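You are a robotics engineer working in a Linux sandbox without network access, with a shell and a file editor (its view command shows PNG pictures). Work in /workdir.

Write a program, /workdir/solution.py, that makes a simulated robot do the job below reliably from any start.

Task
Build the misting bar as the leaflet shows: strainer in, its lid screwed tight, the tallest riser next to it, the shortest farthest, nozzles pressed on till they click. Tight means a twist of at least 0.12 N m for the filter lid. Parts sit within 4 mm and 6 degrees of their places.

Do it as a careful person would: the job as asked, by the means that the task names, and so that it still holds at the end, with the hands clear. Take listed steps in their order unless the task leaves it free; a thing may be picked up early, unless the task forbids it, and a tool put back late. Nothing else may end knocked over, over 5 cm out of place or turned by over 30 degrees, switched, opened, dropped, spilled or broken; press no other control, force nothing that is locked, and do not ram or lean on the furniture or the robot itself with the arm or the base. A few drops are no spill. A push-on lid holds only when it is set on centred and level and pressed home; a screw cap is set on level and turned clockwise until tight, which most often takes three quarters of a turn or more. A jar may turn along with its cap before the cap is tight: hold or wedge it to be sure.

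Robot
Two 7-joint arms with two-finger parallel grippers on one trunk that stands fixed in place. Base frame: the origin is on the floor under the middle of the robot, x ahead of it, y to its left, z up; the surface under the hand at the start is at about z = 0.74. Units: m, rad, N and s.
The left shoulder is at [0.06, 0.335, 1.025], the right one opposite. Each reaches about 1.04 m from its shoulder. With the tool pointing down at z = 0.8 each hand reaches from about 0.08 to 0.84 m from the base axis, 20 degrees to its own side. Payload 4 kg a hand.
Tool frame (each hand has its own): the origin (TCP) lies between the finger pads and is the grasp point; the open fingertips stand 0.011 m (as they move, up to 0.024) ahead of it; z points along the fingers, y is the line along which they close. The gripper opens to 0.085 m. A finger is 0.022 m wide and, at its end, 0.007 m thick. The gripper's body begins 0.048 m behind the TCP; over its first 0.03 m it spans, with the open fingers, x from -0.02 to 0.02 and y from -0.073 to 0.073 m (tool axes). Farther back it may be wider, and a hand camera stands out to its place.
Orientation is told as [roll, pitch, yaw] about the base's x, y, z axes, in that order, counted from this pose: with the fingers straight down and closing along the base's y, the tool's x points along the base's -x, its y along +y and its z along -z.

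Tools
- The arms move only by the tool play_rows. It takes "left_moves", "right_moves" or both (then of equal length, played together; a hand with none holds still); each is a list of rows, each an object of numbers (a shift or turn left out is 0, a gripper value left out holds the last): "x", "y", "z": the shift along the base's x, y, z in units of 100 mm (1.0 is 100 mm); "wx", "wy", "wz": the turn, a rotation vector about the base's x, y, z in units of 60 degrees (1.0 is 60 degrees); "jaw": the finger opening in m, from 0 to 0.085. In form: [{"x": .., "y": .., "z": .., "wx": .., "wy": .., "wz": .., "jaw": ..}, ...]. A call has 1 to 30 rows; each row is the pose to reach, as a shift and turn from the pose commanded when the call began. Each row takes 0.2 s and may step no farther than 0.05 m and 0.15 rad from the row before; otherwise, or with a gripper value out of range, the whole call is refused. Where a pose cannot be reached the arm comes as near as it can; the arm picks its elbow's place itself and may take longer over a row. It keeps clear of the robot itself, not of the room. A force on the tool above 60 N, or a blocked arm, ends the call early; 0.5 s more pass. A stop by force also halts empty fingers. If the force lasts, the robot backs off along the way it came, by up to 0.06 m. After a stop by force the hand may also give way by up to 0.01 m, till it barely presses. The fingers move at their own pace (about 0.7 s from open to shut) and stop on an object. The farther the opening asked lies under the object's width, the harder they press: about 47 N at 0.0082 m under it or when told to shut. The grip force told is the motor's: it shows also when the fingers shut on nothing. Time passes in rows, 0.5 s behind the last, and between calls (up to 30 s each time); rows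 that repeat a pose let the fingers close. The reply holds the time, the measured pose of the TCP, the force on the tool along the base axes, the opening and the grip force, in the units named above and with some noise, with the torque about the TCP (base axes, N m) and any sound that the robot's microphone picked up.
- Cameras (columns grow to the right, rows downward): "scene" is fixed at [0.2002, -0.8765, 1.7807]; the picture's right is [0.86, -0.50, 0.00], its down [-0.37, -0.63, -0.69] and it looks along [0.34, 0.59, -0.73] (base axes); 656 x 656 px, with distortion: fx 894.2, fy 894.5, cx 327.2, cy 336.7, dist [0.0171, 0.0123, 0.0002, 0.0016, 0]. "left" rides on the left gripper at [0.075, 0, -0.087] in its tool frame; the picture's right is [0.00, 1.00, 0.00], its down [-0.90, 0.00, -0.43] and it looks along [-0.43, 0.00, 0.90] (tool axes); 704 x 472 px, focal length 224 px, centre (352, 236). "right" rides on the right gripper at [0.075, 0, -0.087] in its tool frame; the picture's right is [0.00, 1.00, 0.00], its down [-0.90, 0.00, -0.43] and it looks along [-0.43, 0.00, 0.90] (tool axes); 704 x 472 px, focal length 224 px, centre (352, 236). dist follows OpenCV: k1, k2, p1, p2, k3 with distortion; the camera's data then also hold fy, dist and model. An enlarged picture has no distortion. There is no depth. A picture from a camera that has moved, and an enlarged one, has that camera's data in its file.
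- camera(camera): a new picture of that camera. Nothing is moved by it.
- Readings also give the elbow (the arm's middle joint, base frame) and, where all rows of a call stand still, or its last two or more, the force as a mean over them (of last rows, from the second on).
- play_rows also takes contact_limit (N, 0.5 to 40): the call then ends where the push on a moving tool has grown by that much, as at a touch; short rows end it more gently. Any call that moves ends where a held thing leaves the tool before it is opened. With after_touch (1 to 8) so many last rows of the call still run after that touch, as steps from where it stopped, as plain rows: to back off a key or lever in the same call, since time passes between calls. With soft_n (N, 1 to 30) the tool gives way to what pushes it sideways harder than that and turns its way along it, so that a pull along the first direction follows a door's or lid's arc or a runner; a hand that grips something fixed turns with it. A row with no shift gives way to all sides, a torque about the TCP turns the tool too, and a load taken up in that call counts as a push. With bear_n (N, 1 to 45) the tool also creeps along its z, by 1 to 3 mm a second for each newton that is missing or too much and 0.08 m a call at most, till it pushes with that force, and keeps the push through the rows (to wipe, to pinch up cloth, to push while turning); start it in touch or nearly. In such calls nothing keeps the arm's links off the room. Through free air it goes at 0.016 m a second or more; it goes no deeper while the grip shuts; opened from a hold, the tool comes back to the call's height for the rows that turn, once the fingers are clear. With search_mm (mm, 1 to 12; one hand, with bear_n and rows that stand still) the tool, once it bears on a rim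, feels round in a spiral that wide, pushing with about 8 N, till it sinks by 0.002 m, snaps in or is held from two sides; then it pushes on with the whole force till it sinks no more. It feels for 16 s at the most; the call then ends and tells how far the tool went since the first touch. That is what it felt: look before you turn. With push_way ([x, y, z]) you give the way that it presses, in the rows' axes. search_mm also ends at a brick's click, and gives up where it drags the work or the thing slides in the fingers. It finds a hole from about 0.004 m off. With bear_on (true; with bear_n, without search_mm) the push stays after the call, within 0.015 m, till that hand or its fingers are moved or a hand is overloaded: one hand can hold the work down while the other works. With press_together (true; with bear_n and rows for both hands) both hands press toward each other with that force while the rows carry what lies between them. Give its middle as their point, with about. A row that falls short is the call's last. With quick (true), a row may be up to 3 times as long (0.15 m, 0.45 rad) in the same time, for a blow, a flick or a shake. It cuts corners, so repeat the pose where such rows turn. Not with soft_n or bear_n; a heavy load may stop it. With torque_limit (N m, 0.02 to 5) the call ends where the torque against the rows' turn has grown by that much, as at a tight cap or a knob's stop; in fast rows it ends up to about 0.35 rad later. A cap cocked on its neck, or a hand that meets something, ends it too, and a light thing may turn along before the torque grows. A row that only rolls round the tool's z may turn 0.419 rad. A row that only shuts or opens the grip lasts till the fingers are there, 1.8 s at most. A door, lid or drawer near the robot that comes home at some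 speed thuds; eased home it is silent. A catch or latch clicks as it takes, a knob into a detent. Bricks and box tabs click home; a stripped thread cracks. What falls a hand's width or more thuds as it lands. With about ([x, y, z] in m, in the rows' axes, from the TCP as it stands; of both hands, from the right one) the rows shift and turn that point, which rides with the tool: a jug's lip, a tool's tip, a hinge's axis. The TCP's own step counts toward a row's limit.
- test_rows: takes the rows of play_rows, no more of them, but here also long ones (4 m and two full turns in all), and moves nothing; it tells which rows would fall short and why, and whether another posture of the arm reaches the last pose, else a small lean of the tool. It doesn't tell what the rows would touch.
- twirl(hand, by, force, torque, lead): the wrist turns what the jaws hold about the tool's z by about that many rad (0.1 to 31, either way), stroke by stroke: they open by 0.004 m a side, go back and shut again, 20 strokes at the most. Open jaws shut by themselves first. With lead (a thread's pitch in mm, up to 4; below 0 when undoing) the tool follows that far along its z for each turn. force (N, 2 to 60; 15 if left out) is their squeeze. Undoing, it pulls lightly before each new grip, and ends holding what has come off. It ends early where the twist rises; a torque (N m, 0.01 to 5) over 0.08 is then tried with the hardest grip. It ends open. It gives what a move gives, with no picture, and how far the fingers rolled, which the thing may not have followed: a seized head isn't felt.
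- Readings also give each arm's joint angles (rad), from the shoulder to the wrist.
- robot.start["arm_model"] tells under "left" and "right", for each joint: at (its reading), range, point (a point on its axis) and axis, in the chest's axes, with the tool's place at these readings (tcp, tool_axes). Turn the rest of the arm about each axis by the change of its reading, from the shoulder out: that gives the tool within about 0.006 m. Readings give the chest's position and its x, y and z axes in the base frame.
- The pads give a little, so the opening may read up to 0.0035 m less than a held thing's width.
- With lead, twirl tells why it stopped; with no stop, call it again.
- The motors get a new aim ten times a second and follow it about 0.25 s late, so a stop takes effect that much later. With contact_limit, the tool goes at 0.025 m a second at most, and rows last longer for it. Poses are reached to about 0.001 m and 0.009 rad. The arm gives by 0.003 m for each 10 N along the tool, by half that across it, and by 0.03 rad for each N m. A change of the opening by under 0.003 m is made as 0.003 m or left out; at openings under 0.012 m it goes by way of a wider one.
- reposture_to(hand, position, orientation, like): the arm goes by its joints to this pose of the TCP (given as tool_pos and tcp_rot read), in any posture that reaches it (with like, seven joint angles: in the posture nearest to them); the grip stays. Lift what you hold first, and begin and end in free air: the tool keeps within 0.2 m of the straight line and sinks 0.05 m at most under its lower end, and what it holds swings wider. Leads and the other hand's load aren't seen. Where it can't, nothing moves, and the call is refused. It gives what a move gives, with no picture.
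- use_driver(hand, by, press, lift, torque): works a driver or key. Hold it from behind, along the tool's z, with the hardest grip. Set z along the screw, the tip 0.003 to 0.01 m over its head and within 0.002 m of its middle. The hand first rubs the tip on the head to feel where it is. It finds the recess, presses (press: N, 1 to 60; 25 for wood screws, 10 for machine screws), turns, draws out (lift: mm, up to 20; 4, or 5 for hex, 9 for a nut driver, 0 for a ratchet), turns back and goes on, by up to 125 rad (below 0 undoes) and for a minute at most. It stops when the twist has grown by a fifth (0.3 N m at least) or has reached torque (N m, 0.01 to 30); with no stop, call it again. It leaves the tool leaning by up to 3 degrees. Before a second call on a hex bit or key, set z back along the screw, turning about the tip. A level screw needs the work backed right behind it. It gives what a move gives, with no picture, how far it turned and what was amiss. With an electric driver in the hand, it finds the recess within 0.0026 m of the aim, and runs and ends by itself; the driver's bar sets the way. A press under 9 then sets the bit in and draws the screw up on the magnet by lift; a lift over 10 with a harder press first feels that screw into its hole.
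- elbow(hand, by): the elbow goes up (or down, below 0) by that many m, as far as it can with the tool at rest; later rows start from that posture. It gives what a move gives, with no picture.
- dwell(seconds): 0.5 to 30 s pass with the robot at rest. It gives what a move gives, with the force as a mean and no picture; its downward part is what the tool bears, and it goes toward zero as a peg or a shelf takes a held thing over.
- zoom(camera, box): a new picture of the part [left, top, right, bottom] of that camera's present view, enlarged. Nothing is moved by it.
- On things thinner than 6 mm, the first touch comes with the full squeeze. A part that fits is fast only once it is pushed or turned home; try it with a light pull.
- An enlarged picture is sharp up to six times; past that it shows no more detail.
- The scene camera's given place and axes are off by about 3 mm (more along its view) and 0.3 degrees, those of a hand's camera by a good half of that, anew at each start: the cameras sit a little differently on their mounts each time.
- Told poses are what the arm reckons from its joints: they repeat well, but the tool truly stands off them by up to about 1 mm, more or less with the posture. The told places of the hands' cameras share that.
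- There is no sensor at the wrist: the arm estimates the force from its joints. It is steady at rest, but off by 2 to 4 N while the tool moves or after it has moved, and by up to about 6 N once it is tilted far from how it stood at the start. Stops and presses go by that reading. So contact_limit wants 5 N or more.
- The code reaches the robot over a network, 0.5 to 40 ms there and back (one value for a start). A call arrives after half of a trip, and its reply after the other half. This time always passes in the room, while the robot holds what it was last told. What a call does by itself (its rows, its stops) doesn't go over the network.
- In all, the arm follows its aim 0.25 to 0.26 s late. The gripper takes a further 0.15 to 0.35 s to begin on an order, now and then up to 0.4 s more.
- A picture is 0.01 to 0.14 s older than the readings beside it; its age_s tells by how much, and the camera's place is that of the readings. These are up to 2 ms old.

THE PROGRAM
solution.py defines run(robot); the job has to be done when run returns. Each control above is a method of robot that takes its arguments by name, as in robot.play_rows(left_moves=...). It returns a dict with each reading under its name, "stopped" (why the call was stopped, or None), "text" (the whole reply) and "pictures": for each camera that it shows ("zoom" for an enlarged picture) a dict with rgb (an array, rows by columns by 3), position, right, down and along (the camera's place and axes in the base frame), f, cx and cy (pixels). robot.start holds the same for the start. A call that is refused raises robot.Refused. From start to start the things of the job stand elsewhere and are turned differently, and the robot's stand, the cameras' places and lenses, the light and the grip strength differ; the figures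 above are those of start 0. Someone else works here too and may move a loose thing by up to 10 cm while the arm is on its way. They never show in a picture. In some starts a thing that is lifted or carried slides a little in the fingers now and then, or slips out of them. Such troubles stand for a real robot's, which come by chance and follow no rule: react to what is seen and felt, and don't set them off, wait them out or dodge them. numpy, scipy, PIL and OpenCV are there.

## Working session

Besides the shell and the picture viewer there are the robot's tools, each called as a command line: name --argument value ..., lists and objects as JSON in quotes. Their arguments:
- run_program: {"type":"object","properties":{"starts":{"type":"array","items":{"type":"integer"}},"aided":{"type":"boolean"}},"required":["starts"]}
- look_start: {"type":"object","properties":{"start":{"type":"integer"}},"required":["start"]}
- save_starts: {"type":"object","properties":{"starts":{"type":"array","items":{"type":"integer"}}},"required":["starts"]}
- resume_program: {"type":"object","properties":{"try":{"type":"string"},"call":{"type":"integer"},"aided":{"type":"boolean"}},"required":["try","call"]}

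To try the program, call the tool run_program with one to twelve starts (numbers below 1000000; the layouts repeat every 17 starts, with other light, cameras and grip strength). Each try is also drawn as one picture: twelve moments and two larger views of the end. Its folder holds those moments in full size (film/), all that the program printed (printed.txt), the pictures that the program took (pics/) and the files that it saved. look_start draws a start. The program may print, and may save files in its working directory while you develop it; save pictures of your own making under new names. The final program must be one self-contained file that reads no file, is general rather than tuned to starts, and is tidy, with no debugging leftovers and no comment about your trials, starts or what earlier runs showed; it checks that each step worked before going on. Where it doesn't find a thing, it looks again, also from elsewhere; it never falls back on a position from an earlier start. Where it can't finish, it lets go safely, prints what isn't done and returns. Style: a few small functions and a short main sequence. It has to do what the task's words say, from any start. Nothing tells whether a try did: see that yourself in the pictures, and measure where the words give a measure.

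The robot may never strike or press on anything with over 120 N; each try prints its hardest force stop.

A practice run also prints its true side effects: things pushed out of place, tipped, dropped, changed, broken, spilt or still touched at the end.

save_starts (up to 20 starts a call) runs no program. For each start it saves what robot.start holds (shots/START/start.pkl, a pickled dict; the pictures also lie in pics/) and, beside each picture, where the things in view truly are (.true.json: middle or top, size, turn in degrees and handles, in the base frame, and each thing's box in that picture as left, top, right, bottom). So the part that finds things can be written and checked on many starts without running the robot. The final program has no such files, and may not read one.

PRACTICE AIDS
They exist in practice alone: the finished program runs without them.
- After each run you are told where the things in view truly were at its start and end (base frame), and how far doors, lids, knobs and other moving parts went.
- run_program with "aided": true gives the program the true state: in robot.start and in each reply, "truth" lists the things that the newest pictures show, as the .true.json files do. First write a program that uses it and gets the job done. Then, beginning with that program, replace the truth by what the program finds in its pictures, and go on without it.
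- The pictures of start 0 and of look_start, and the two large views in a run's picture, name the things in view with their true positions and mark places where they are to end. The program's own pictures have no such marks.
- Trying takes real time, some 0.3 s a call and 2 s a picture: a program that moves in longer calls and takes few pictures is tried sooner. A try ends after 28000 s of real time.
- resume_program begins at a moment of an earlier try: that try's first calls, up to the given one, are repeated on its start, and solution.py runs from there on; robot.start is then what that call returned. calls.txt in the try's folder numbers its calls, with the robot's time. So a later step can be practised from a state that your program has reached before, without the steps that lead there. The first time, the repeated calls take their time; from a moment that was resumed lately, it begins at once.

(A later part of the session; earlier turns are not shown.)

```bash
cd /workdir; wc -l src/*.py; cat src/a_head.py src/b_vision.py
```

```text
  203 src/a_head.py
  204 src/b_vision.py
  213 src/c_scene.py
  197 src/d_arm.py
  156 src/e_plan.py
  363 src/f_job.py
 1336 total
"""Builds the misting bar: strainer, filter lid, three risers and three nozzles."""
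import heapq
from collections import Counter
from dataclasses import dataclass, replace
from functools import cache, cached_property
from itertools import islice, product, takewhile

import cv2
import numpy as np
from scipy.spatial.transform import Rotation

MM = 1e-3
X, Y, Z = np.eye(3)
TABLE_Z, BOARD_Z, RACK_Z = 0.740, 0.752, 0.780


class Trouble(Exception):
    """A step did not go as planned."""


# ---------------------------------------------------------------- geometry

def unit(v):
    return v / np.maximum(np.linalg.norm(v, axis=-1, keepdims=True), 1e-12)


def turn(rotvec):
    return Rotation.from_rotvec(rotvec).as_matrix()


def angle(a, b):
    return np.arctan2(np.linalg.norm(np.cross(a, b)), a @ b)


def swing(a, b):
    """Rotation vector of the shortest turn that takes direction a to direction b."""
    return unit(np.cross(a, b) + 1e-9 * np.cross(a, [0.6, 0.7, 0.4])) * angle(a, b)


def around(count):
    return np.arange(count) * 2 * np.pi / count


@dataclass(frozen=True, eq=False)
class Pose:
    """A frame: its origin p and its axes, the columns of R."""
    p: np.ndarray
    R: np.ndarray

    def __matmul__(self, other):
        return Pose(self.place(other.p), self.R @ other.R)

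    def __add__(self, shift):
        return Pose(self.p + shift, self.R)

    def place(self, points):
        return self.p + np.asarray(points) @ self.R.T

    def local(self, points):
        return (points - self.p) @ self.R

    def inverse(self):
        return Pose(-self.p @ self.R, self.R.T)


@dataclass(frozen=True, eq=False)
class Solid:
    """A box about a frame's origin, or with two half sizes a cylinder along its z."""
    frame: Pose
    half: tuple

    def distance(self, points):
        local = self.frame.local(points)
        if len(self.half) == 2:
            local = np.stack([np.hypot(local[..., 0], local[..., 1]), local[..., 2]], -1)
        beyond = abs(local) - self.half
        return np.linalg.norm(beyond.clip(0), axis=-1) + beyond.max(-1).clip(None, 0)


def block(frame, low, high):
    return Solid(Pose(frame.place(np.add(low, high) / 2), frame.R), tuple(np.subtract(high, low) / 2))


def clearance(points, solids):
    return min((solid.distance(points).min() for solid in solids), default=np.inf)


@dataclass(frozen=True, eq=False)
class Shape:
    """A body of revolution: its section as (radius, height over the foot) in mm."""
    name: str
    section: tuple
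    crown: float = 1.0      # how much of its top shows when it stands in a socket
    grips: tuple = ()       # heights at which to take it
    jaw: float = 0.0        # the opening asked for to hold it
    bands: tuple = ()       # (colour, from height, to height in mm, weight), the most telling one first

    @cached_property
    def corners(self):
        return np.array(self.section) * MM

    @cached_property
    def radius(self):
        return self.corners[:, 0].max()

    @cached_property
    def length(self):
        return self.corners[:, 1].max()

    @cached_property
    def raster(self):
        """The inside of the section in cells of 0.1 mm, with an empty border."""
        cells = np.zeros((round(self.length * 1e4) + 3, round(self.radius * 1e4) + 3), np.uint8)
        cv2.fillPoly(cells, [np.round(self.corners * 1e4 + [0, 1]).astype(np.int32)], 1)
        return cv2.erode(cells, np.ones((3, 3), np.uint8))

    def contains(self, points):
        row = np.clip(points[..., 2] * 1e4 + 1.5, 0, self.raster.shape[0] - 1)
        col = np.clip(np.hypot(points[..., 0], points[..., 1]) * 1e4 + 0.5, 0, self.raster.shape[1] - 1)
        return self.raster[row.astype(int), col.astype(int)] > 0


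def riser(name, length):
    section = ((0, 0), (7.45, 0), (7.45, 22.6), (7.45, 23.4), (7.45, length - 12), (5, length - 12), (5, length - 2),
               (3.5, length), (0, length))
    return Shape(name, section, crown=0.03, grips=((length - 30) * MM, 0.05))


RISERS = riser("tall riser", 142), riser("medium riser", 112), riser("short riser", 82)
STRAINER = Shape("strainer", ((0, 0), (12.5, 0), (14.4, 2), (14.4, 8), (13.8, 8.2), (13.8, 37.8), (14.4, 38),
                              (14.4, 50), (12.5, 52), (0, 52)), crown=0.012, grips=(0.047,), jaw=0.025,
                 bands=(("red", 38, 52, 1), ("grey", 8.2, 37.8, 0.3), ("red", 0, 8, 1)))
LID = Shape("filter lid", ((0, 20), (21, 20), (21, 0), (25.3, 0), (25.2, 33.6), (0, 33.6)),
            grips=(0.018,), jaw=0.045, bands=(("lid", 0, 34, 1),))
NOZZLE = Shape("nozzle", ((0, 12), (5.3, 12), (5.3, 0), (9.95, 0), (9.95, 17.9), (5.8, 23), (4.1, 23.1), (4.1, 26.9),
                          (0, 28)), grips=(0.009, 0.012), bands=(("blue", 0, 23, 1), ("brass", 23.1, 28, 3)))
BOWL = Shape("bowl", ((15.1, 0), (20.1, 0), (20.1, 38), (15.1, 38)), crown=0.002)
PORT = Shape("port", ((7.7, 0), (11.7, 0), (11.7, 19.5), (11.7, 23.5), (7.7, 23.5)), crown=0.0045)


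@dataclass(frozen=True, eq=False)
class Seat:
    """The place of one part in the finished bar."""
    name: str
    shape: Shape
    host: Shape         # what the part goes into or onto; its foot is at SOCKET_Z
    y: float            # along the manifold, from its middle
    rim: float          # the part starts to go in this high over the host's foot
    depth: float        # and then goes this far
    force: float        # under at most this push
    entered: float = 3.2 * MM       # felt deeper than this, it is in the opening and not on the rim


SOCKET_Z, BOWL_Y, PORT_YS = 0.789, 0.0935, (0.0135, -0.0515, -0.1165)
STRAINER_SEAT = Seat("strainer in the bowl", STRAINER, BOWL, BOWL_Y, BOWL.length, BOWL.length, 0)
LID_SEAT = Seat("lid on the bowl", LID, STRAINER, BOWL_Y, BOWL.length, 0.007, 0)
RISER_SEATS = [Seat(f"{r.name} in its port", r, PORT, y, PORT.length, PORT.length, 12) for r, y in zip(RISERS, PORT_YS)]
NOZZLE_SEATS = [Seat(f"nozzle on the {r.name}", NOZZLE, r, y, r.length, 0.012, 28, 1.8 * MM)
                for r, y in zip(RISERS, PORT_YS)]
SEATS = [STRAINER_SEAT, LID_SEAT, *RISER_SEATS, *NOZZLE_SEATS]


@dataclass(frozen=True, eq=False)
class Part:
    """A shape in its place. The lowest `hidden` metres of it are out of sight."""
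    shape: Shape
    foot: np.ndarray
    axis: np.ndarray
    hidden: float = -1.0
    score: float = 0.0

    def at(self, height):
        return self.foot + height * self.axis

    @property
    def middle(self):
        """The middle of what is in sight."""
        return self.at((max(self.hidden, 0) + self.shape.length) / 2)

    @cached_property
    def frame(self):
        return Pose(self.foot, turn(swing(Z, self.axis)))

    @cached_property
    def solid(self):
        return Solid(self.frame + self.axis * self.shape.length / 2, (self.shape.radius, self.shape.length / 2))

    def moved(self, pose):
        return replace(self, foot=pose.place(self.foot), axis=pose.R @ self.axis)

    def shifted(self, shift):
        return replace(self, foot=self.foot + shift)

    def turned(self, rotation, pivot):
        return self.moved(Pose(pivot - rotation @ pivot, rotation))

    def surface(self, low=0.0, high=1.0):
        """Points round the corners of its section, between two heights."""
        corners = self.shape.corners[abs(2 * self.shape.corners[:, 1] - low - high) < high - low + 1e-5]
        r, z, a = np.broadcast_arrays(*corners.T[..., None], around(20))
        return self.frame.place(np.stack([r * np.cos(a), r * np.sin(a), z], -1).reshape(-1, 3))


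# ---------------------------------------------------------------- pictures

def ramp(value, low, high):
    return np.clip((value - low) / (high - low), 0, 1)


class Picture:
    def __init__(self, data, held=None):
        self.held = held
        self.rgb = data["rgb"].astype(np.float32)
        self.eye = np.array(data["position"])
        self.axes = np.array([data["right"], data["down"], data["along"]])
        self.f, self.centre = data["f"], np.array([data["cx"], data["cy"]])

    def project(self, points):
        local = (points - self.eye) @ self.axes.T
        return self.centre + self.f * local[..., :2] / np.maximum(local[..., 2:], MM)

    def pixel(self, point):
        """The width in metres that a pixel covers at this point."""
        return max((point - self.eye) @ self.axes[2], MM) / self.f

    def shows(self, points):
        """Which of the points lie within the picture and not behind a part in the hand."""
        where = self.project(points)
        inside = ((where > 3) & (where < np.array(self.rgb.shape[1::-1]) - 3)).all(-1)
        if self.held is None:
            return inside
        rays = points[:, None] + (self.eye - points[:, None]) * np.linspace(0, 1, 60)[:, None]
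        return inside & (self.held.solid.distance(rays).min(1) > 1.5 * MM)

    def sample(self, image, points):
        """The image's values at a 2-d array of points, NaN outside it."""
        where = (self.project(points) - 0.5).astype(np.float32)
        return cv2.remap(image, where, None, cv2.INTER_LINEAR, borderValue=(np.nan,) * 4)

    @cached_property
    def tone(self):
        return cv2.GaussianBlur(self.rgb, (0, 0), 1.0)

    @cached_property
    def colours(self):
        """For each colour that matters, how much every pixel looks like it, from 0 to 1."""
        total = self.rgb.sum(-1) + 10
        r, g, b = np.moveaxis(self.rgb, -1, 0) / total
        green, warm, light = 2 * g - r - b, r - b, total / 775
        plain = ramp(green, 0.11, 0.06)
        thin_and_cool = cv2.morphologyEx(cv2.blur(-warm - green, (3, 3)), cv2.MORPH_TOPHAT, np.ones((17, 17)))
        return {"board": 1 - plain, "lid": ramp(green, 0.18, 0.25), "red": ramp(green, -0.05, -0.11),
                "blue": ramp(warm, -0.09, -0.16), "brass": ramp(warm, 0.18, 0.3), "light": light * plain,
                "grey": ramp(abs(green), 0.1, 0.05) * ramp(abs(warm), 0.14, 0.06), "rod": ramp(thin_and_cool, 0.03, 0.09)}


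def outline(part, picture):
    """Points on the edges of a part that the picture can show, and the ways across these edges."""
    frame, corners = part.frame, part.shape.corners
    view = frame.local(picture.eye)
    rows = [(r, z, a, 0, 0, 1) for r, z in corners if r > 0 for a in around(int(16 + 2 * r / MM))]
    for (r1, z1), (r2, z2) in zip(corners, corners[1:]):
        if z2 - z1 < MM:
            continue
        slope = (r2 - r1) / (z2 - z1)
        cosine = (r1 + slope * (view[2] - z1)) / (np.hypot(*view[:2]) + 1e-9)
        if abs(cosine) < 1:
            rows += [(r1 + slope * (z - z1), z, np.arctan2(view[1], view[0]) + side * np.arccos(cosine), slope, 1, 0)
                     for z in np.arange(z1 + 0.6 * MM, z2, 1.5 * MM) for side in (-1, 1)]
    r, z, a, outward, upward, sideways = np.array(rows).T
    cos, sin = np.cos(a), np.sin(a)
    points = np.c_[r * cos, r * sin, z]
    tangents = np.c_[outward * cos - sideways * sin, outward * sin + sideways * cos, upward]
    sight = unit(view - points)
    rays = points[:, None] + sight[:, None] * np.geomspace(0.3 * MM, 0.15, 40)[:, None]
    shown = (z > part.hidden) & ~part.shape.contains(rays).any(1)
    points, across = frame.place(points), unit(np.cross(tangents, sight)) @ frame.R.T
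    shown &= picture.shows(points)
    return points[shown], across[shown]


def edge_offsets(picture, points, across, reach):
    """How far from each point the picture has its edge, and how clear that edge is."""
    offsets, step = np.linspace(-reach, reach, 21, retstep=True)
    tones = picture.sample(picture.tone, points[:, None] + across[:, None] * offsets[:, None])
    slope = np.nan_to_num(np.linalg.norm(tones[:, 2:] - tones[:, :-2], axis=-1))
    before, here, after = slope[:, :-2], slope[:, 1:-1], slope[:, 2:]
    peaks = here * ((here > before) & (here >= after)) * np.exp(-2 * (offsets[2:-2] / reach) ** 2)
    best = np.arange(len(points)), peaks.argmax(1)
    fine = 0.5 * (before - after)[best] / np.minimum((before - 2 * here + after)[best], -1e-6)
    span = min(2 * step / picture.pixel(points.mean(0)), 2.5)
    contrast = here[best] / span / np.sqrt(np.nan_to_num(tones[:, 10]).mean(-1) + 10)
    return offsets[2:-2][best[1]] + step * fine.clip(-1, 1), (peaks[best] > 0) * ramp(contrast, 0.1, 0.6)


def fit(guess, pictures, loose, reach):
    """Moves a part till its outline lies on the pictures' edges, and scores the match from 0 to 1.

    `loose` tells how far off the guess may be in x, y, z and in lean; edges are sought within `reach` of it.
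    """
    part, drift = guess, np.zeros(6)
    stiffness = np.diag(1 / np.array([*loose, loose[3], loose[3]]) ** 2)
    for stage in np.minimum(np.linspace(0, 1.3, 12), 1):
        normal, right, matches = stiffness.copy(), -stiffness @ drift, []
        for picture in pictures:
            pixel = picture.pixel(part.middle)
            width = reach ** (1 - stage) * (4 * pixel) ** stage
            points, across = outline(part, picture)
            if len(points) < 8:
                continue
            offset, clear = edge_offsets(picture, points, across, width)
            levers = np.c_[across, np.cross(points - part.middle, across)]
            weighted = levers.T * clear / (1 + (4 * offset / width) ** 2) * 3 / width ** 2
            normal += weighted @ levers
            right += weighted @ offset
            matches.extend(clear * np.exp(-(offset / max(1.5 * pixel, 0.3 * MM)) ** 2))
        step = np.linalg.solve(normal, right)
        drift += step
        part = part.turned(turn(step[3:]), part.middle).shifted(step[:3])
    return replace(part, score=sum(matches) / (len(matches) + 10))


def slide_to_colours(guesses, picture, reach=20):
    """Shifts each guess across the picture to where its colours match best, and scores that."""
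    shape = guesses[0].shape
    cell = shape.radius / 20 / picture.pixel(guesses[0].middle)
    corners = np.vstack([picture.project(g.surface()) for g in guesses])
    origin, size = corners.min(0), (np.ptp(corners, axis=0) / cell).astype(int) + 2
    grid = np.float32(origin + cell * np.mgrid[-reach:size[0] + reach, -reach:size[1] + reach].T - 0.5)
    seen = [weight * (cv2.remap(picture.colours[colour], grid, None, cv2.INTER_LINEAR, borderValue=0.35) - 0.4)
            for colour, _, _, weight in shape.bands]
    for guess in guesses:
        canvas, level = np.full(size[::-1], -1, np.int16), guess.frame.local(picture.eye)[2] / MM
        for k in np.argsort([-abs((low + high) / 2 - level) for _, low, high, _ in shape.bands]):
            points = (picture.project(guess.surface(*np.array(shape.bands[k][1:3]) * MM)) - origin) / cell
            cv2.fillConvexPoly(canvas, cv2.convexHull(np.round(points).astype(np.int32)), int(k))
        gain = sum(cv2.matchTemplate(view, np.float32(canvas == k), cv2.TM_CCORR) for k, view in enumerate(seen))
        _, best, _, at = cv2.minMaxLoc(gain)
        shift = (np.array(at) - reach) * cell * picture.pixel(guess.middle) @ picture.axes[:2]
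        yield replace(guess.shifted(shift), score=best / 1000)


def slide_to_edges(guesses, picture, reach):
    """Shifts each guess across the picture to the few places where its outline covers edges best, and scores that."""
    step = max(picture.pixel(guesses[0].middle), 0.4 * MM)
    ticks = np.arange(-int(reach / step), int(reach / step) + 1) * step
    shifts = ticks[:, None, None] * picture.axes[0] + ticks[:, None] * picture.axes[1]
    for guess in guesses:
        points, across = outline(guess, picture)
        if len(points) < 8:
            continue
        cells = np.round(picture.project(points) * picture.pixel(guess.middle) / (1.5 * step))
        _, distinct = np.unique(cells, axis=0, return_index=True)
        one, other = (picture.sample(picture.tone, shifts.reshape(-1, 1, 3) + (points + side * across)[distinct])
                      for side in (-step, step))
        contrast = np.nan_to_num(np.linalg.norm(one - other, axis=-1) / np.sqrt(one + other + 20).mean(-1))
        score = np.float32((np.sqrt(ramp(contrast, 0.1, 1.5)) - 0.55).sum(1) / 150).reshape(shifts.shape[:2])
        peaks = np.argwhere(score == cv2.dilate(score, np.ones((3, 3))))
        for peak in sorted(map(tuple, peaks), key=lambda cell: -score[cell])[:3]:
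            yield replace(guess.shifted(shifts[peak]), score=score[peak])


def locate(guesses, picture, loose, trust=0.05, reach=0.012):
    """The best fit that can be made from the guesses. The first is the likeliest and has a head start, `trust`."""
    if guesses[0].shape.bands and guesses[0].hidden < 0:
        rough, doubt = list(slide_to_colours(guesses, picture)), max(guesses[0].shape.radius / 4, 3.5 * MM)
    else:
        rough, doubt = [replace(guesses[0], score=-1), *slide_to_edges(guesses, picture, reach)], 1.5 * MM
    chosen, least = rough[:1], max(part.score for part in rough) - 0.15
    for part in sorted(rough, key=lambda p: -p.score):
        if part.score > least and all(angle(part.axis, other.axis) > 0.3 or
                                      np.linalg.norm(part.middle - other.middle) > 0.7 * doubt for other in chosen):
            chosen.append(part)
    fits = [fit(part, [picture], loose, doubt) for part in chosen[:7]]
    return max(fits, key=lambda part: part.score + trust * (part is fits[0]))


CELL = 2 * MM
GRID = np.stack(np.meshgrid(np.arange(0.2, 1.0, CELL), np.arange(-0.75, 0.75, CELL), indexing="ij"), -1)


def match(pictures, colour, z, inside, outside, yaws=(0,), where=True, apart=0.02):
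    """Yields (score, pose), best first, where on the level z a pattern has the colour and its surround has not.

    Both are lists of rectangles: x, y, half width in x, half width in y.
    """
    points = np.dstack([GRID, np.full(GRID.shape[:2], z)])
    view = np.fmax.reduce([p.sample(p.colours[colour], points) for p in pictures])
    where, view = where & np.isfinite(view), np.nan_to_num(view)
    cells = int(max(np.hypot(abs(x) + u, abs(y) + v) for x, y, u, v in outside) / CELL)
    offsets = np.moveaxis(np.mgrid[-cells:cells + 1, -cells:cells + 1], 0, -1) * CELL
    best, best_yaw = np.full(view.shape, -np.inf), np.zeros(view.shape)
    for yaw in yaws:
        local = offsets @ turn(yaw * Z)[:2, :2]
        inner, outer = (np.max([ramp((box[2:] - abs(local - box[:2])).min(-1), -CELL / 2, CELL / 2)
                                for box in boxes], 0) for boxes in (inside, outside))
        outer *= 1 - inner
        score = cv2.filter2D(view, -1, inner / inner.sum() - outer / outer.sum())
        best_yaw[score > best] = yaw
        best = np.maximum(best, score)
    best[~where] = -np.inf
    while True:
        cell = np.unravel_index(best.argmax(), best.shape)
        yield best[cell], Pose(points[cell], turn(best_yaw[cell] * Z))
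        best[np.linalg.norm(GRID - GRID[cell], axis=-1) < apart] = -np.inf
```

```bash
cd /workdir; cat src/c_scene.py src/d_arm.py
```

```text
# ---------------------------------------------------------------- the bench

FOUND, SURE = 0.45, 0.58                    # the score a fit needs; SURE where no colour backs it up
UPRIGHT = (0.02, 0.02, 2 * MM, 0.005)       # how loosely a guess is held, see fit
STANDING = (0.02, 0.02, 5 * MM, 0.003)
RESTING = (0.02, 0.02, 5 * MM, 0.3)
FREE = (0.02, 0.02, 0.02, 0.2)
AXES = [turn(a * Z) @ turn(tilt * Y) @ Z for tilt in np.linspace(0, np.pi, 9)
        for a in around(max(1, round(24 * np.sin(tilt))))]
YAWS = np.radians(np.arange(-20, 21))


def yaw_of(pose):
    return np.arctan2(pose.R[1, 0], pose.R[0, 0])


def grid_in(frame):
    """The cells of GRID as x and y in a level frame."""
    return np.moveaxis((GRID - frame.p[:2]) @ frame.R[:2, :2], -1, 0)


def swayed(part):
    """Guesses for a part that stands loosely in a hole and may lean in it."""
    ways = [0.012 * turn(a * Z) @ X for a in around(8)]
    return [replace(part, foot=part.foot + way / 6, axis=unit(part.middle - part.foot + way * 5 / 6)) for way in ways]


def likeliest(parts):
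    return max(parts, key=lambda part: part.score)


def socketed(shape, foot):
    return Part(shape, foot, Z, hidden=shape.length - shape.crown)


class Bench:
    """What is known about the things on the table."""

    def __init__(self, pictures):
        score, self.board = next(match(pictures, "board", BOARD_Z, [(0, 0, 0.128, 0.328)], [(0, 0, 0.15, 0.35)], YAWS))
        if score < 0.4:
            raise Trouble("the board is not in sight")
        x, y = grid_in(self.board)
        self.on_board = (abs(x) < 0.1) & (abs(y) < 0.3)
        _, self.rack = max((next(match([picture], "light", RACK_Z, [(0, 0, 0.095, 0.02)], [(0, 0, 0.103, 0.028)],
                                       [yaw_of(self.board)], self.on_board)) for picture in pictures),
                           key=lambda found: found[0])
        _, self.leaflet = next(match(pictures, "light", TABLE_Z, [(0.005, 0, 0.005, 0.21)], [(0, 0, 0.01, 0.225)],
                                     YAWS, (abs(x - 0.2) < 0.07) & (abs(y) < 0.25)))
        x, y = grid_in(self.leaflet)
        self.on_table = ((x < 0.005) | (abs(y) > 0.21 + x)) & (GRID[..., 0] > 0.3) & (abs(GRID[..., 1]) < 0.65)
        self.manifold = self.board
        self.find_manifold(pictures)
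        self.manifold = max((self.manifold, self.manifold @ Pose(0 * Z, turn(np.pi * Z))), key=lambda way: sum(
            np.nansum(p.sample(p.colours["brass"], way.place(np.linspace([[0, 0.125, 0.02]], [[0, 0.15, 0.02]]))))
            for p in pictures))
        self.stands = [self.rack.place([x, 0, -0.024]) for x in (-0.06, 0, 0.06)]       # where risers may stand
        self.loose, self.failed_grasps = [], []
        self.filled = set()     # the seats that have their parts
        self.screwed = 0.0      # how far the lid has been screwed down

    def find_manifold(self, pictures):
        """Finds the two bright strips of the manifold's plate."""
        strips, surround = ([(side * x, 0, u, v) for side in (-1, 1)]
                            for x, u, v in ((0.035, 0.01, 0.1515), (0.045, 0.02, 0.165)))
        score, plate = next(match(pictures, "light", BOARD_Z + 2 * MM, strips, surround,
                                  yaw_of(self.manifold) + 1.5 * YAWS, self.on_board))
        if score > 0.35:
            self.manifold = plate

    def socket(self, y):
        return self.manifold.place([0, y, SOCKET_Z - self.manifold.p[2]])

    def host(self, seat):
        return socketed(seat.host, self.socket(seat.y))

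    def seated(self, seat, host=None):
        depth = seat.depth + self.screwed * (seat is LID_SEAT)
        return Part(seat.shape, (host or self.host(seat)).at(seat.rim - depth), Z)

    def built(self):
        return [self.seated(seat) for seat in SEATS if seat in self.filled]

    def solids(self, without=()):
        """Everything that a hand can run into."""
        leaning = self.leaflet @ Pose(0 * Z, turn(0.45 * Y))
        fixed = [block(self.board, (-0.7, -1.5, -0.2), (0.7, 1.5, TABLE_Z - BOARD_Z)),
                 block(self.board, (-0.129, -0.329, -0.1), (0.129, 0.329, 0)),
                 block(self.rack, (-0.095, -0.02, -0.1), (0.095, 0.02, 0)),
                 block(leaning, (0, -0.213, -0.05), (0.2, 0.213, 0.3)),
                 block(self.manifold, (-0.045, -0.152, -0.1), (0.045, 0.152, 0.001)),
                 block(self.manifold, (-0.018, -0.152, -0.1), (0.018, 0.152, 0.038)),
                 Solid(Pose(self.socket(BOWL_Y), self.manifold.R), (0.025, 0.023))]
        parts = [socketed(BOWL, self.socket(BOWL_Y))] + [socketed(PORT, self.socket(y)) for y in PORT_YS]
        return fixed + [part.solid for part in parts + self.built() + self.loose if part not in without]

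    def floor(self, points):
        """The height of what loose parts lie on at these points."""
        return np.where((abs(self.board.local(points)[..., :2]) < [0.126, 0.326]).all(-1), BOARD_Z, TABLE_Z)

    def settle(self, part, eye):
        """Puts a part level and on the floor, where that is within the doubt of one look."""
        flat = np.ptp(self.floor(part.surface())) == 0
        for axis in (Z, unit(part.axis * [1, 1, 0])):
            if angle(part.axis, axis) < (0.25 if flat else 0.08):
                part = part.turned(turn(swing(part.axis, axis)), part.middle)
        sight, points = part.middle - eye, part.surface()
        gap = (points[:, 2] - self.floor(points)).min()
        return part.shifted(sight * gap / -sight[2]) if gap < 0.08 * -sight[2] else part

    def resting(self, shape, eye, spot, axis):
        """A guess: the part rests on the floor with this axis, its telling colour in line with the spot."""
        part, sight = Part(shape, spot - np.mean(shape.bands[0][1:3]) * MM * axis, axis), spot - eye
        for _ in range(2):
            part = part.shifted(sight * (part.surface()[:, 2].min() - self.floor(part.middle)) / -sight[2])
        return part

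    def look_at(self, arm, shape, spot, earlier=None):
        """Works out how a coloured part lies whose telling colour shows at the spot.

        Seen end on, its lean is hard to tell: it is taken to stand, or to lie as it did, unless that clearly fails.
        """
        guesses = [self.resting(shape, arm.eye, spot, axis) for axis in AXES]
        picture, likely = arm.zoom(guesses), earlier or guesses[0]
        expected = locate([likely], picture, STANDING if likely.axis[2] > 0.7 else RESTING)
        other = locate(guesses, picture, RESTING)
        doubt = 0.22 if earlier and expected.score > FOUND else 0.1
        return self.settle(other if other.score > expected.score + doubt else expected, arm.eye)

    def look_again(self, arm, part):
        """Finds a loose part anew, near where it was."""
        if part.shape.bands:
            return self.look_at(arm, part.shape, part.at(np.mean(part.shape.bands[0][1:3]) * MM), part)
        found = locate([part], arm.zoom([part]), UPRIGHT if part.hidden > 0 else RESTING)
        return found if part.hidden > 0 else self.settle(found, arm.eye)

    def sits(self, arm, seat, host=None):
        """Whether the part is to be seen in its seat."""
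        home = self.seated(seat, host)
        if seat.host in (BOWL, PORT):
            home = socketed(seat.shape, home.foot)
        picture = arm.zoom([home])
        part = locate([home], picture, (0.02, 0.02, 4 * MM, 0.03))
        inside = (part.surface(part.hidden) + part.middle) / 2
        coloured = all(np.nan_to_num(picture.sample(picture.colours[band[0]], inside[None])).mean() > 0.3
                       for band in seat.shape.bands[:1])
        return coloured and part.score > FOUND and np.linalg.norm(part.middle - home.middle) < 0.018

    def spots(self, picture, matches, known):
        """The first few matches, but not those that a known part accounts for."""
        for _, spot in takewhile(lambda found: found[0] > 0.25, islice(matches, 8)):
            if clearance(np.linspace(spot.p, picture.eye, 200), [part.solid for part in known]) > 4 * MM:
                yield spot

    def find_coloured(self, arm, picture, shape):
        size = 0.9 * shape.radius
        matches = match([picture], shape.bands[0][0], 0.77, [(0, 0, size, size)], [(0, 0, 2 * size, 2 * size)],
                        where=self.on_table, apart=2 * size)
        for spot in self.spots(picture, matches, [part for part in self.built() if part.shape is shape]):
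            yield self.look_at(arm, shape, spot.p)

    def find_standing(self, arm, shapes, foot):
        guesses = [socketed(shape, foot) for shape in shapes]
        picture = arm.zoom(guesses)
        for spread in [[guess] for guess in guesses], map(swayed, guesses):
            part = likeliest(locate(some, picture, UPRIGHT, reach=7 * MM) for some in spread)
            if part.score > SURE:
                return [part]
        return []

    def find_fallen(self, arm, picture, shape):
        half = shape.length / 2
        matches = match([picture], "rod", 0.754, [(0, 0, half, 0.007)], [(0, 0, half + 0.01, 0.016)],
                        around(72)[:36], self.on_table, apart=0.04)
        others = [part for part in self.loose + self.built() if part.shape in RISERS]
        for spot in self.spots(picture, matches, others):
            sight = spot.p - picture.eye
            middle = spot.p + sight * (spot.p[2] - self.floor(spot.p) - shape.radius) / -sight[2]
            axes = [way * turn(yaw * Z) @ spot.R[:, 0] for yaw in (0, 0.03, -0.03) for way in (1, -1)]
            guesses = [Part(shape, middle - half * axis, axis) for axis in axes]
            part = locate(guesses, arm.zoom(guesses), RESTING, trust=0)
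            if part.score > SURE + 0.1:
                yield self.settle(part, picture.eye)

    def survey(self, arm, wanted):
        """Finds the manifold and the loose parts in the arm's present view. `wanted` lists the shapes to expect.

        Standing risers are told apart only from close by; those far off are left as they are known.
        """
        def close(point):
            return np.linalg.norm((point - arm.eye)[:2]) < 0.25

        picture, risers = arm.look(), [shape for shape in RISERS if shape in wanted]
        self.find_manifold([picture])
        self.loose = [part for part in self.loose if part.hidden > 0 and not close(part.foot)]
        self.note((part for foot in self.stands if risers and close(foot)
                   for part in self.find_standing(arm, risers, foot)), wanted)
        for shape in dict.fromkeys(wanted):
            if shape.bands:
                self.note(self.find_coloured(arm, picture, shape), wanted)
            elif shape is wanted[0] and not self.having(shape):
                self.note(self.find_fallen(arm, picture, shape), wanted)

    def note(self, parts, wanted):
        for part in sorted(parts, key=lambda p: -p.score):
            if (part.score > FOUND and len(self.having(part.shape)) < wanted.count(part.shape)
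                    and clearance(part.middle, [other.solid for other in self.loose]) > 0):
                self.loose.append(part)

    def having(self, shape):
        return [part for part in self.loose if part.shape is shape]


# ---------------------------------------------------------------- the arms

DOWNWARD = np.diag([-1.0, 1.0, -1.0])           # the tool's axes at roll, pitch and yaw 0
OVERVIEW = turn(-0.26 * Y) @ turn(np.pi * Z) @ DOWNWARD     # the camera looks straight down
EASY_JOINTS = [0.3, 0.3, 0.3, 1.55, 0, 1.07, 0]
LOWEST_ELBOW = 0.99
WRIST, REACH = 0.31, 0.733      # from the TCP to the wrist, and at most from there to the shoulder


def fingertip(gap):
    """How far ahead of the TCP the fingertips stand at this opening."""
    return np.sqrt(0.057 ** 2 - (gap / 2 - 0.0055) ** 2) - 0.0327


@cache
def hand_points(gap_mm):
    """Points on the hand, its camera and the wrist, in the tool frame."""
    h, t = gap_mm / 2, fingertip(gap_mm * MM) / MM
    boxes = [((-11, h, t - 37), (11, h + 7, t), 4), ((-7.5, h + 7, t - 40), (7.5, h + 13, t - 6), 5),
             ((-13.5, h, t - 55), (13.5, h + 30, t - 40), 8), ((-18, h, t - 72), (18, min(h + 42, 73), t - 55), 10),
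             ((-20, 0, -95), (20, 73, -48), 11), ((-62, 0, -122), (-35, 15, -80), 11),
             ((60, 0, -115), (100, 16, -80), 11), ((38, 0, -162), (80, 47, -136), 14),
             ((-38, 0, -340), (38, 38, -95), 14)]
    points = np.array([point for low, high, step in boxes
                       for point in product(*(np.linspace(a, b, int((b - a) / step) + 2) for a, b in zip(low, high)))
                       if point[0] in (low[0], high[0]) or point[1] == high[1] or point[2] in (low[2], high[2])])
    return np.vstack([points, points * [1, -1, 1]]) * MM


def glide(start, end, step=0.04, far_way=False):
    """Poses along a straight line, no farther apart than rows may be, the wrist rolling the near or the far way."""
    lean = swing(start.R[:, 2], end.R[:, 2])
    roll = Rotation.from_matrix((turn(lean) @ start.R).T @ end.R).as_rotvec()[2]
    roll -= far_way * np.copysign(2 * np.pi, roll)
    count = int(max(np.linalg.norm(end.p - start.p) / step, np.hypot(np.linalg.norm(lean), roll) / 0.12)) + 1
    return [Pose(start.p + u * (end.p - start.p), turn(u * lean) @ start.R @ turn(u * roll * Z))
            for u in np.arange(1, count + 1) / count]


def backed(pose, distance):
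    return pose + -distance * pose.R[:, 2]


def near(a, b, distance, rotation):
    return np.linalg.norm(a.p - b.p) < distance and Rotation.from_matrix(a.R.T @ b.R).magnitude() < rotation


def leans(pose):
    return pose.R[2, 2] > -0.8


class Arm:
    def __init__(self, robot, side, readings):
        self.robot, self.side, self.readings = robot, side, readings
        self.sign = 1 if side == "left" else -1
        self.shoulder = np.array([0.06, 0.335 * self.sign, 1.025])
        self.held = None        # the part in the hand, in the tool frame
        self.aim = None         # the commanded pose, while something keeps the tool from reaching it
        self.range_factor = 1   # the held part's distance from the camera as felt, over that as seen
        self.unloaded = 0       # the upward force that is read with nothing touched
        self.clicked = False
        picture = self.look()
        self.mount = self.pose.inverse() @ Pose(picture.eye, picture.axes.T)
        self.focal, self.size = picture.f, np.array(picture.rgb.shape[1::-1])

    def reading(self, name):
        return np.array(self.readings[f"{self.side}_{name}"])

    @property
    def pose(self):
        return Pose(self.reading("tool_pos"), Rotation.from_euler("xyz", self.reading("tcp_rot")).as_matrix() @ DOWNWARD)

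    @property
    def eye(self):
        return self.pose.place(self.mount.p)

    @property
    def load(self):
        """The part in the hand, in the base frame."""
        return self.held and self.held.moved(self.pose)

    def look(self):
        return Picture(self.robot.camera(camera=self.side)["pictures"][self.side])

    def zoom(self, parts, past_load=False):
        """An enlarged picture round these parts."""
        points = np.vstack([part.surface(part.hidden) for part in parts])
        local = (self.pose @ self.mount).local(points)
        depth = local[:, 2:].clip(0.02)
        where, margin = self.focal * local[:, :2] / depth + self.size / 2, self.focal * 0.012 / depth.mean()
        low, high = (where.min(0) - margin).clip(0, self.size), (where.max(0) + margin).clip(0, self.size)
        half = np.maximum((high - low) / 2, 40)
        middle = ((low + high) / 2).clip(half, self.size - half)
        box = np.round([*(middle - half), *(middle + half)]).astype(int).tolist()
        return Picture(self.robot.zoom(camera=self.side, box=box)["pictures"]["zoom"], past_load and self.load or None)

    def act(self, control, **arguments):
        """Runs a control that moves the robot, and returns why it stopped, if it did."""
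        try:
            reply = getattr(self.robot, control)(**arguments)
        except self.robot.Refused as refusal:
            raise Trouble(f"{control} was refused: {refusal}") from refusal
        self.readings.update(reply)
        self.clicked |= any(sound in str(reply.get("heard")) for sound in ("snap", "click"))
        return reply["stopped"]

    def rows(self, path):
        """The path as rows. Their turns run on past half a turn."""
        start, rows, last = self.aim or self.pose, [], np.zeros(3)
        for pose in path:
            rotvec = Rotation.from_matrix(pose.R @ start.R.T).as_rotvec()
            last = min(rotvec, rotvec - 2 * np.pi * unit(rotvec), key=lambda r: np.linalg.norm(r - last))
            values = np.r_[(pose.p - start.p) / 0.1, last / (np.pi / 3)].tolist()
            rows.append(dict(zip(("x", "y", "z", "wx", "wy", "wz"), values)))
        return {f"{self.side}_moves": rows}

    def can_follow(self, path):
        samples = [path[i] for i in np.linspace(0, len(path) - 1, min(len(path), 30)).round().astype(int)]
        try:
            return "fall short" not in self.robot.test_rows(**self.rows(samples))["text"]
        except self.robot.Refused:
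            return False

    def play(self, path, touching=False, **options):
        stopped = self.act("play_rows", **self.rows(path), **options)
        self.aim = path[-1]
        if stopped or not touching and (near(self.pose, self.aim, 2 * MM, 0.025) or self.can_follow(path[-1:])):
            self.aim = None
        if "blocked" in str(stopped):
            raise Trouble(f"the {self.side} arm is blocked")
        return stopped

    def follow(self, path):
        """Plays a path. A hand that leans lets the elbow sink, so there it goes bit by bit and lifts the elbow."""
        rest = (glide(self.aim, self.pose) if self.aim else []) + path
        while rest:
            count = max(len(list(takewhile(lambda pose: not leans(pose), rest[:20]))), 2)
            if stopped := self.play(rest[:count]):
                raise Trouble(f"the {self.side} arm stopped: {stopped}")
            rest = rest[count:]
            if (height := self.reading("elbow")[2]) < LOWEST_ELBOW:
                self.act("elbow", hand=self.side, by=LOWEST_ELBOW + 0.05 - height)
        if not near(self.pose, path[-1], 0.01, 0.08):
            raise Trouble(f"the {self.side} arm fell short")

    def move(self, goal, step=0.03):
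        self.follow(glide(self.pose, goal, step))

    def feel(self, goal, step):
        """Moves toward the goal till it touches something, and returns how far short it is."""
        path = glide(self.pose, goal, max(step, np.linalg.norm(goal.p - self.pose.p) / 29))
        self.unloaded, self.clicked = self.reading("wrist_force")[2], False
        self.play(path, touching=True, contact_limit=8)
        return np.linalg.norm(goal.p - self.pose.p)

    def push_down(self, force, farthest):
        """Steps down till something clicks, the push has reached the force, or the tool has gone that far.

        The arm bends under the push, so each step also steers the tool back onto its line.
        """
        line, lowest = self.pose, self.pose.p[2] - farthest
        while not self.clicked and self.reading("wrist_force")[2] - self.unloaded < force and self.pose.p[2] > lowest:
            aim, bend = self.aim or self.pose, Rotation.from_matrix(line.R @ self.pose.R.T).as_rotvec()
            step = Pose(aim.p + (line.p - self.pose.p) * [0.8, 0.8, 0] - 2 * MM * Z, turn(0.8 * bend) @ aim.R)
            if aim.p[2] < lowest - 0.03 or self.play([step], touching=True):
                break

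    def ease_off(self):
        if self.aim:
            self.move(self.pose)

    def set_jaw(self, opening):
        self.act("play_rows", **{f"{self.side}_moves": [{"jaw": float(min(opening, 0.085))}]})

    def holds(self):
        """Whether the part that was taken is still between the fingers."""
        return bool(self.held and self.reading("grasp_force") > 5
                    and self.reading("finger_gap") > max(self.held.shape.jaw + MM, 4 * MM))

    def within_reach(self, pose):
        """The pose, drawn toward the shoulder on its level as far as the arm's length asks."""
        x, y, z = backed(pose, WRIST).p - self.shoulder
        excess = np.hypot(x, y) - np.sqrt(max((REACH - 0.008) ** 2 - z ** 2, 0.01))
        return pose + -max(excess, 0) * unit(np.array([x, y, 0]))

    def strain(self, pose):
        """How awkward a pose is: near the end of the arm's reach, or with the wrist rolled far.

        A hand that leans swings its elbow out, and on the left there is a wall.
        """
        wrist = backed(pose, WRIST).p - self.shoulder
        reach, easy = np.linalg.norm(wrist), (unit(wrist * [1, 1, 0]) + Z) @ pose.R
        if reach > REACH or (self.side == "left" and leans(pose) and wrist[1] > -0.15):
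            return np.inf
        return (max(reach - 0.65, 0.42 - reach, 0) / 0.07) ** 2 + (np.arctan2(easy[1], easy[0]) / 2.2) ** 4
```

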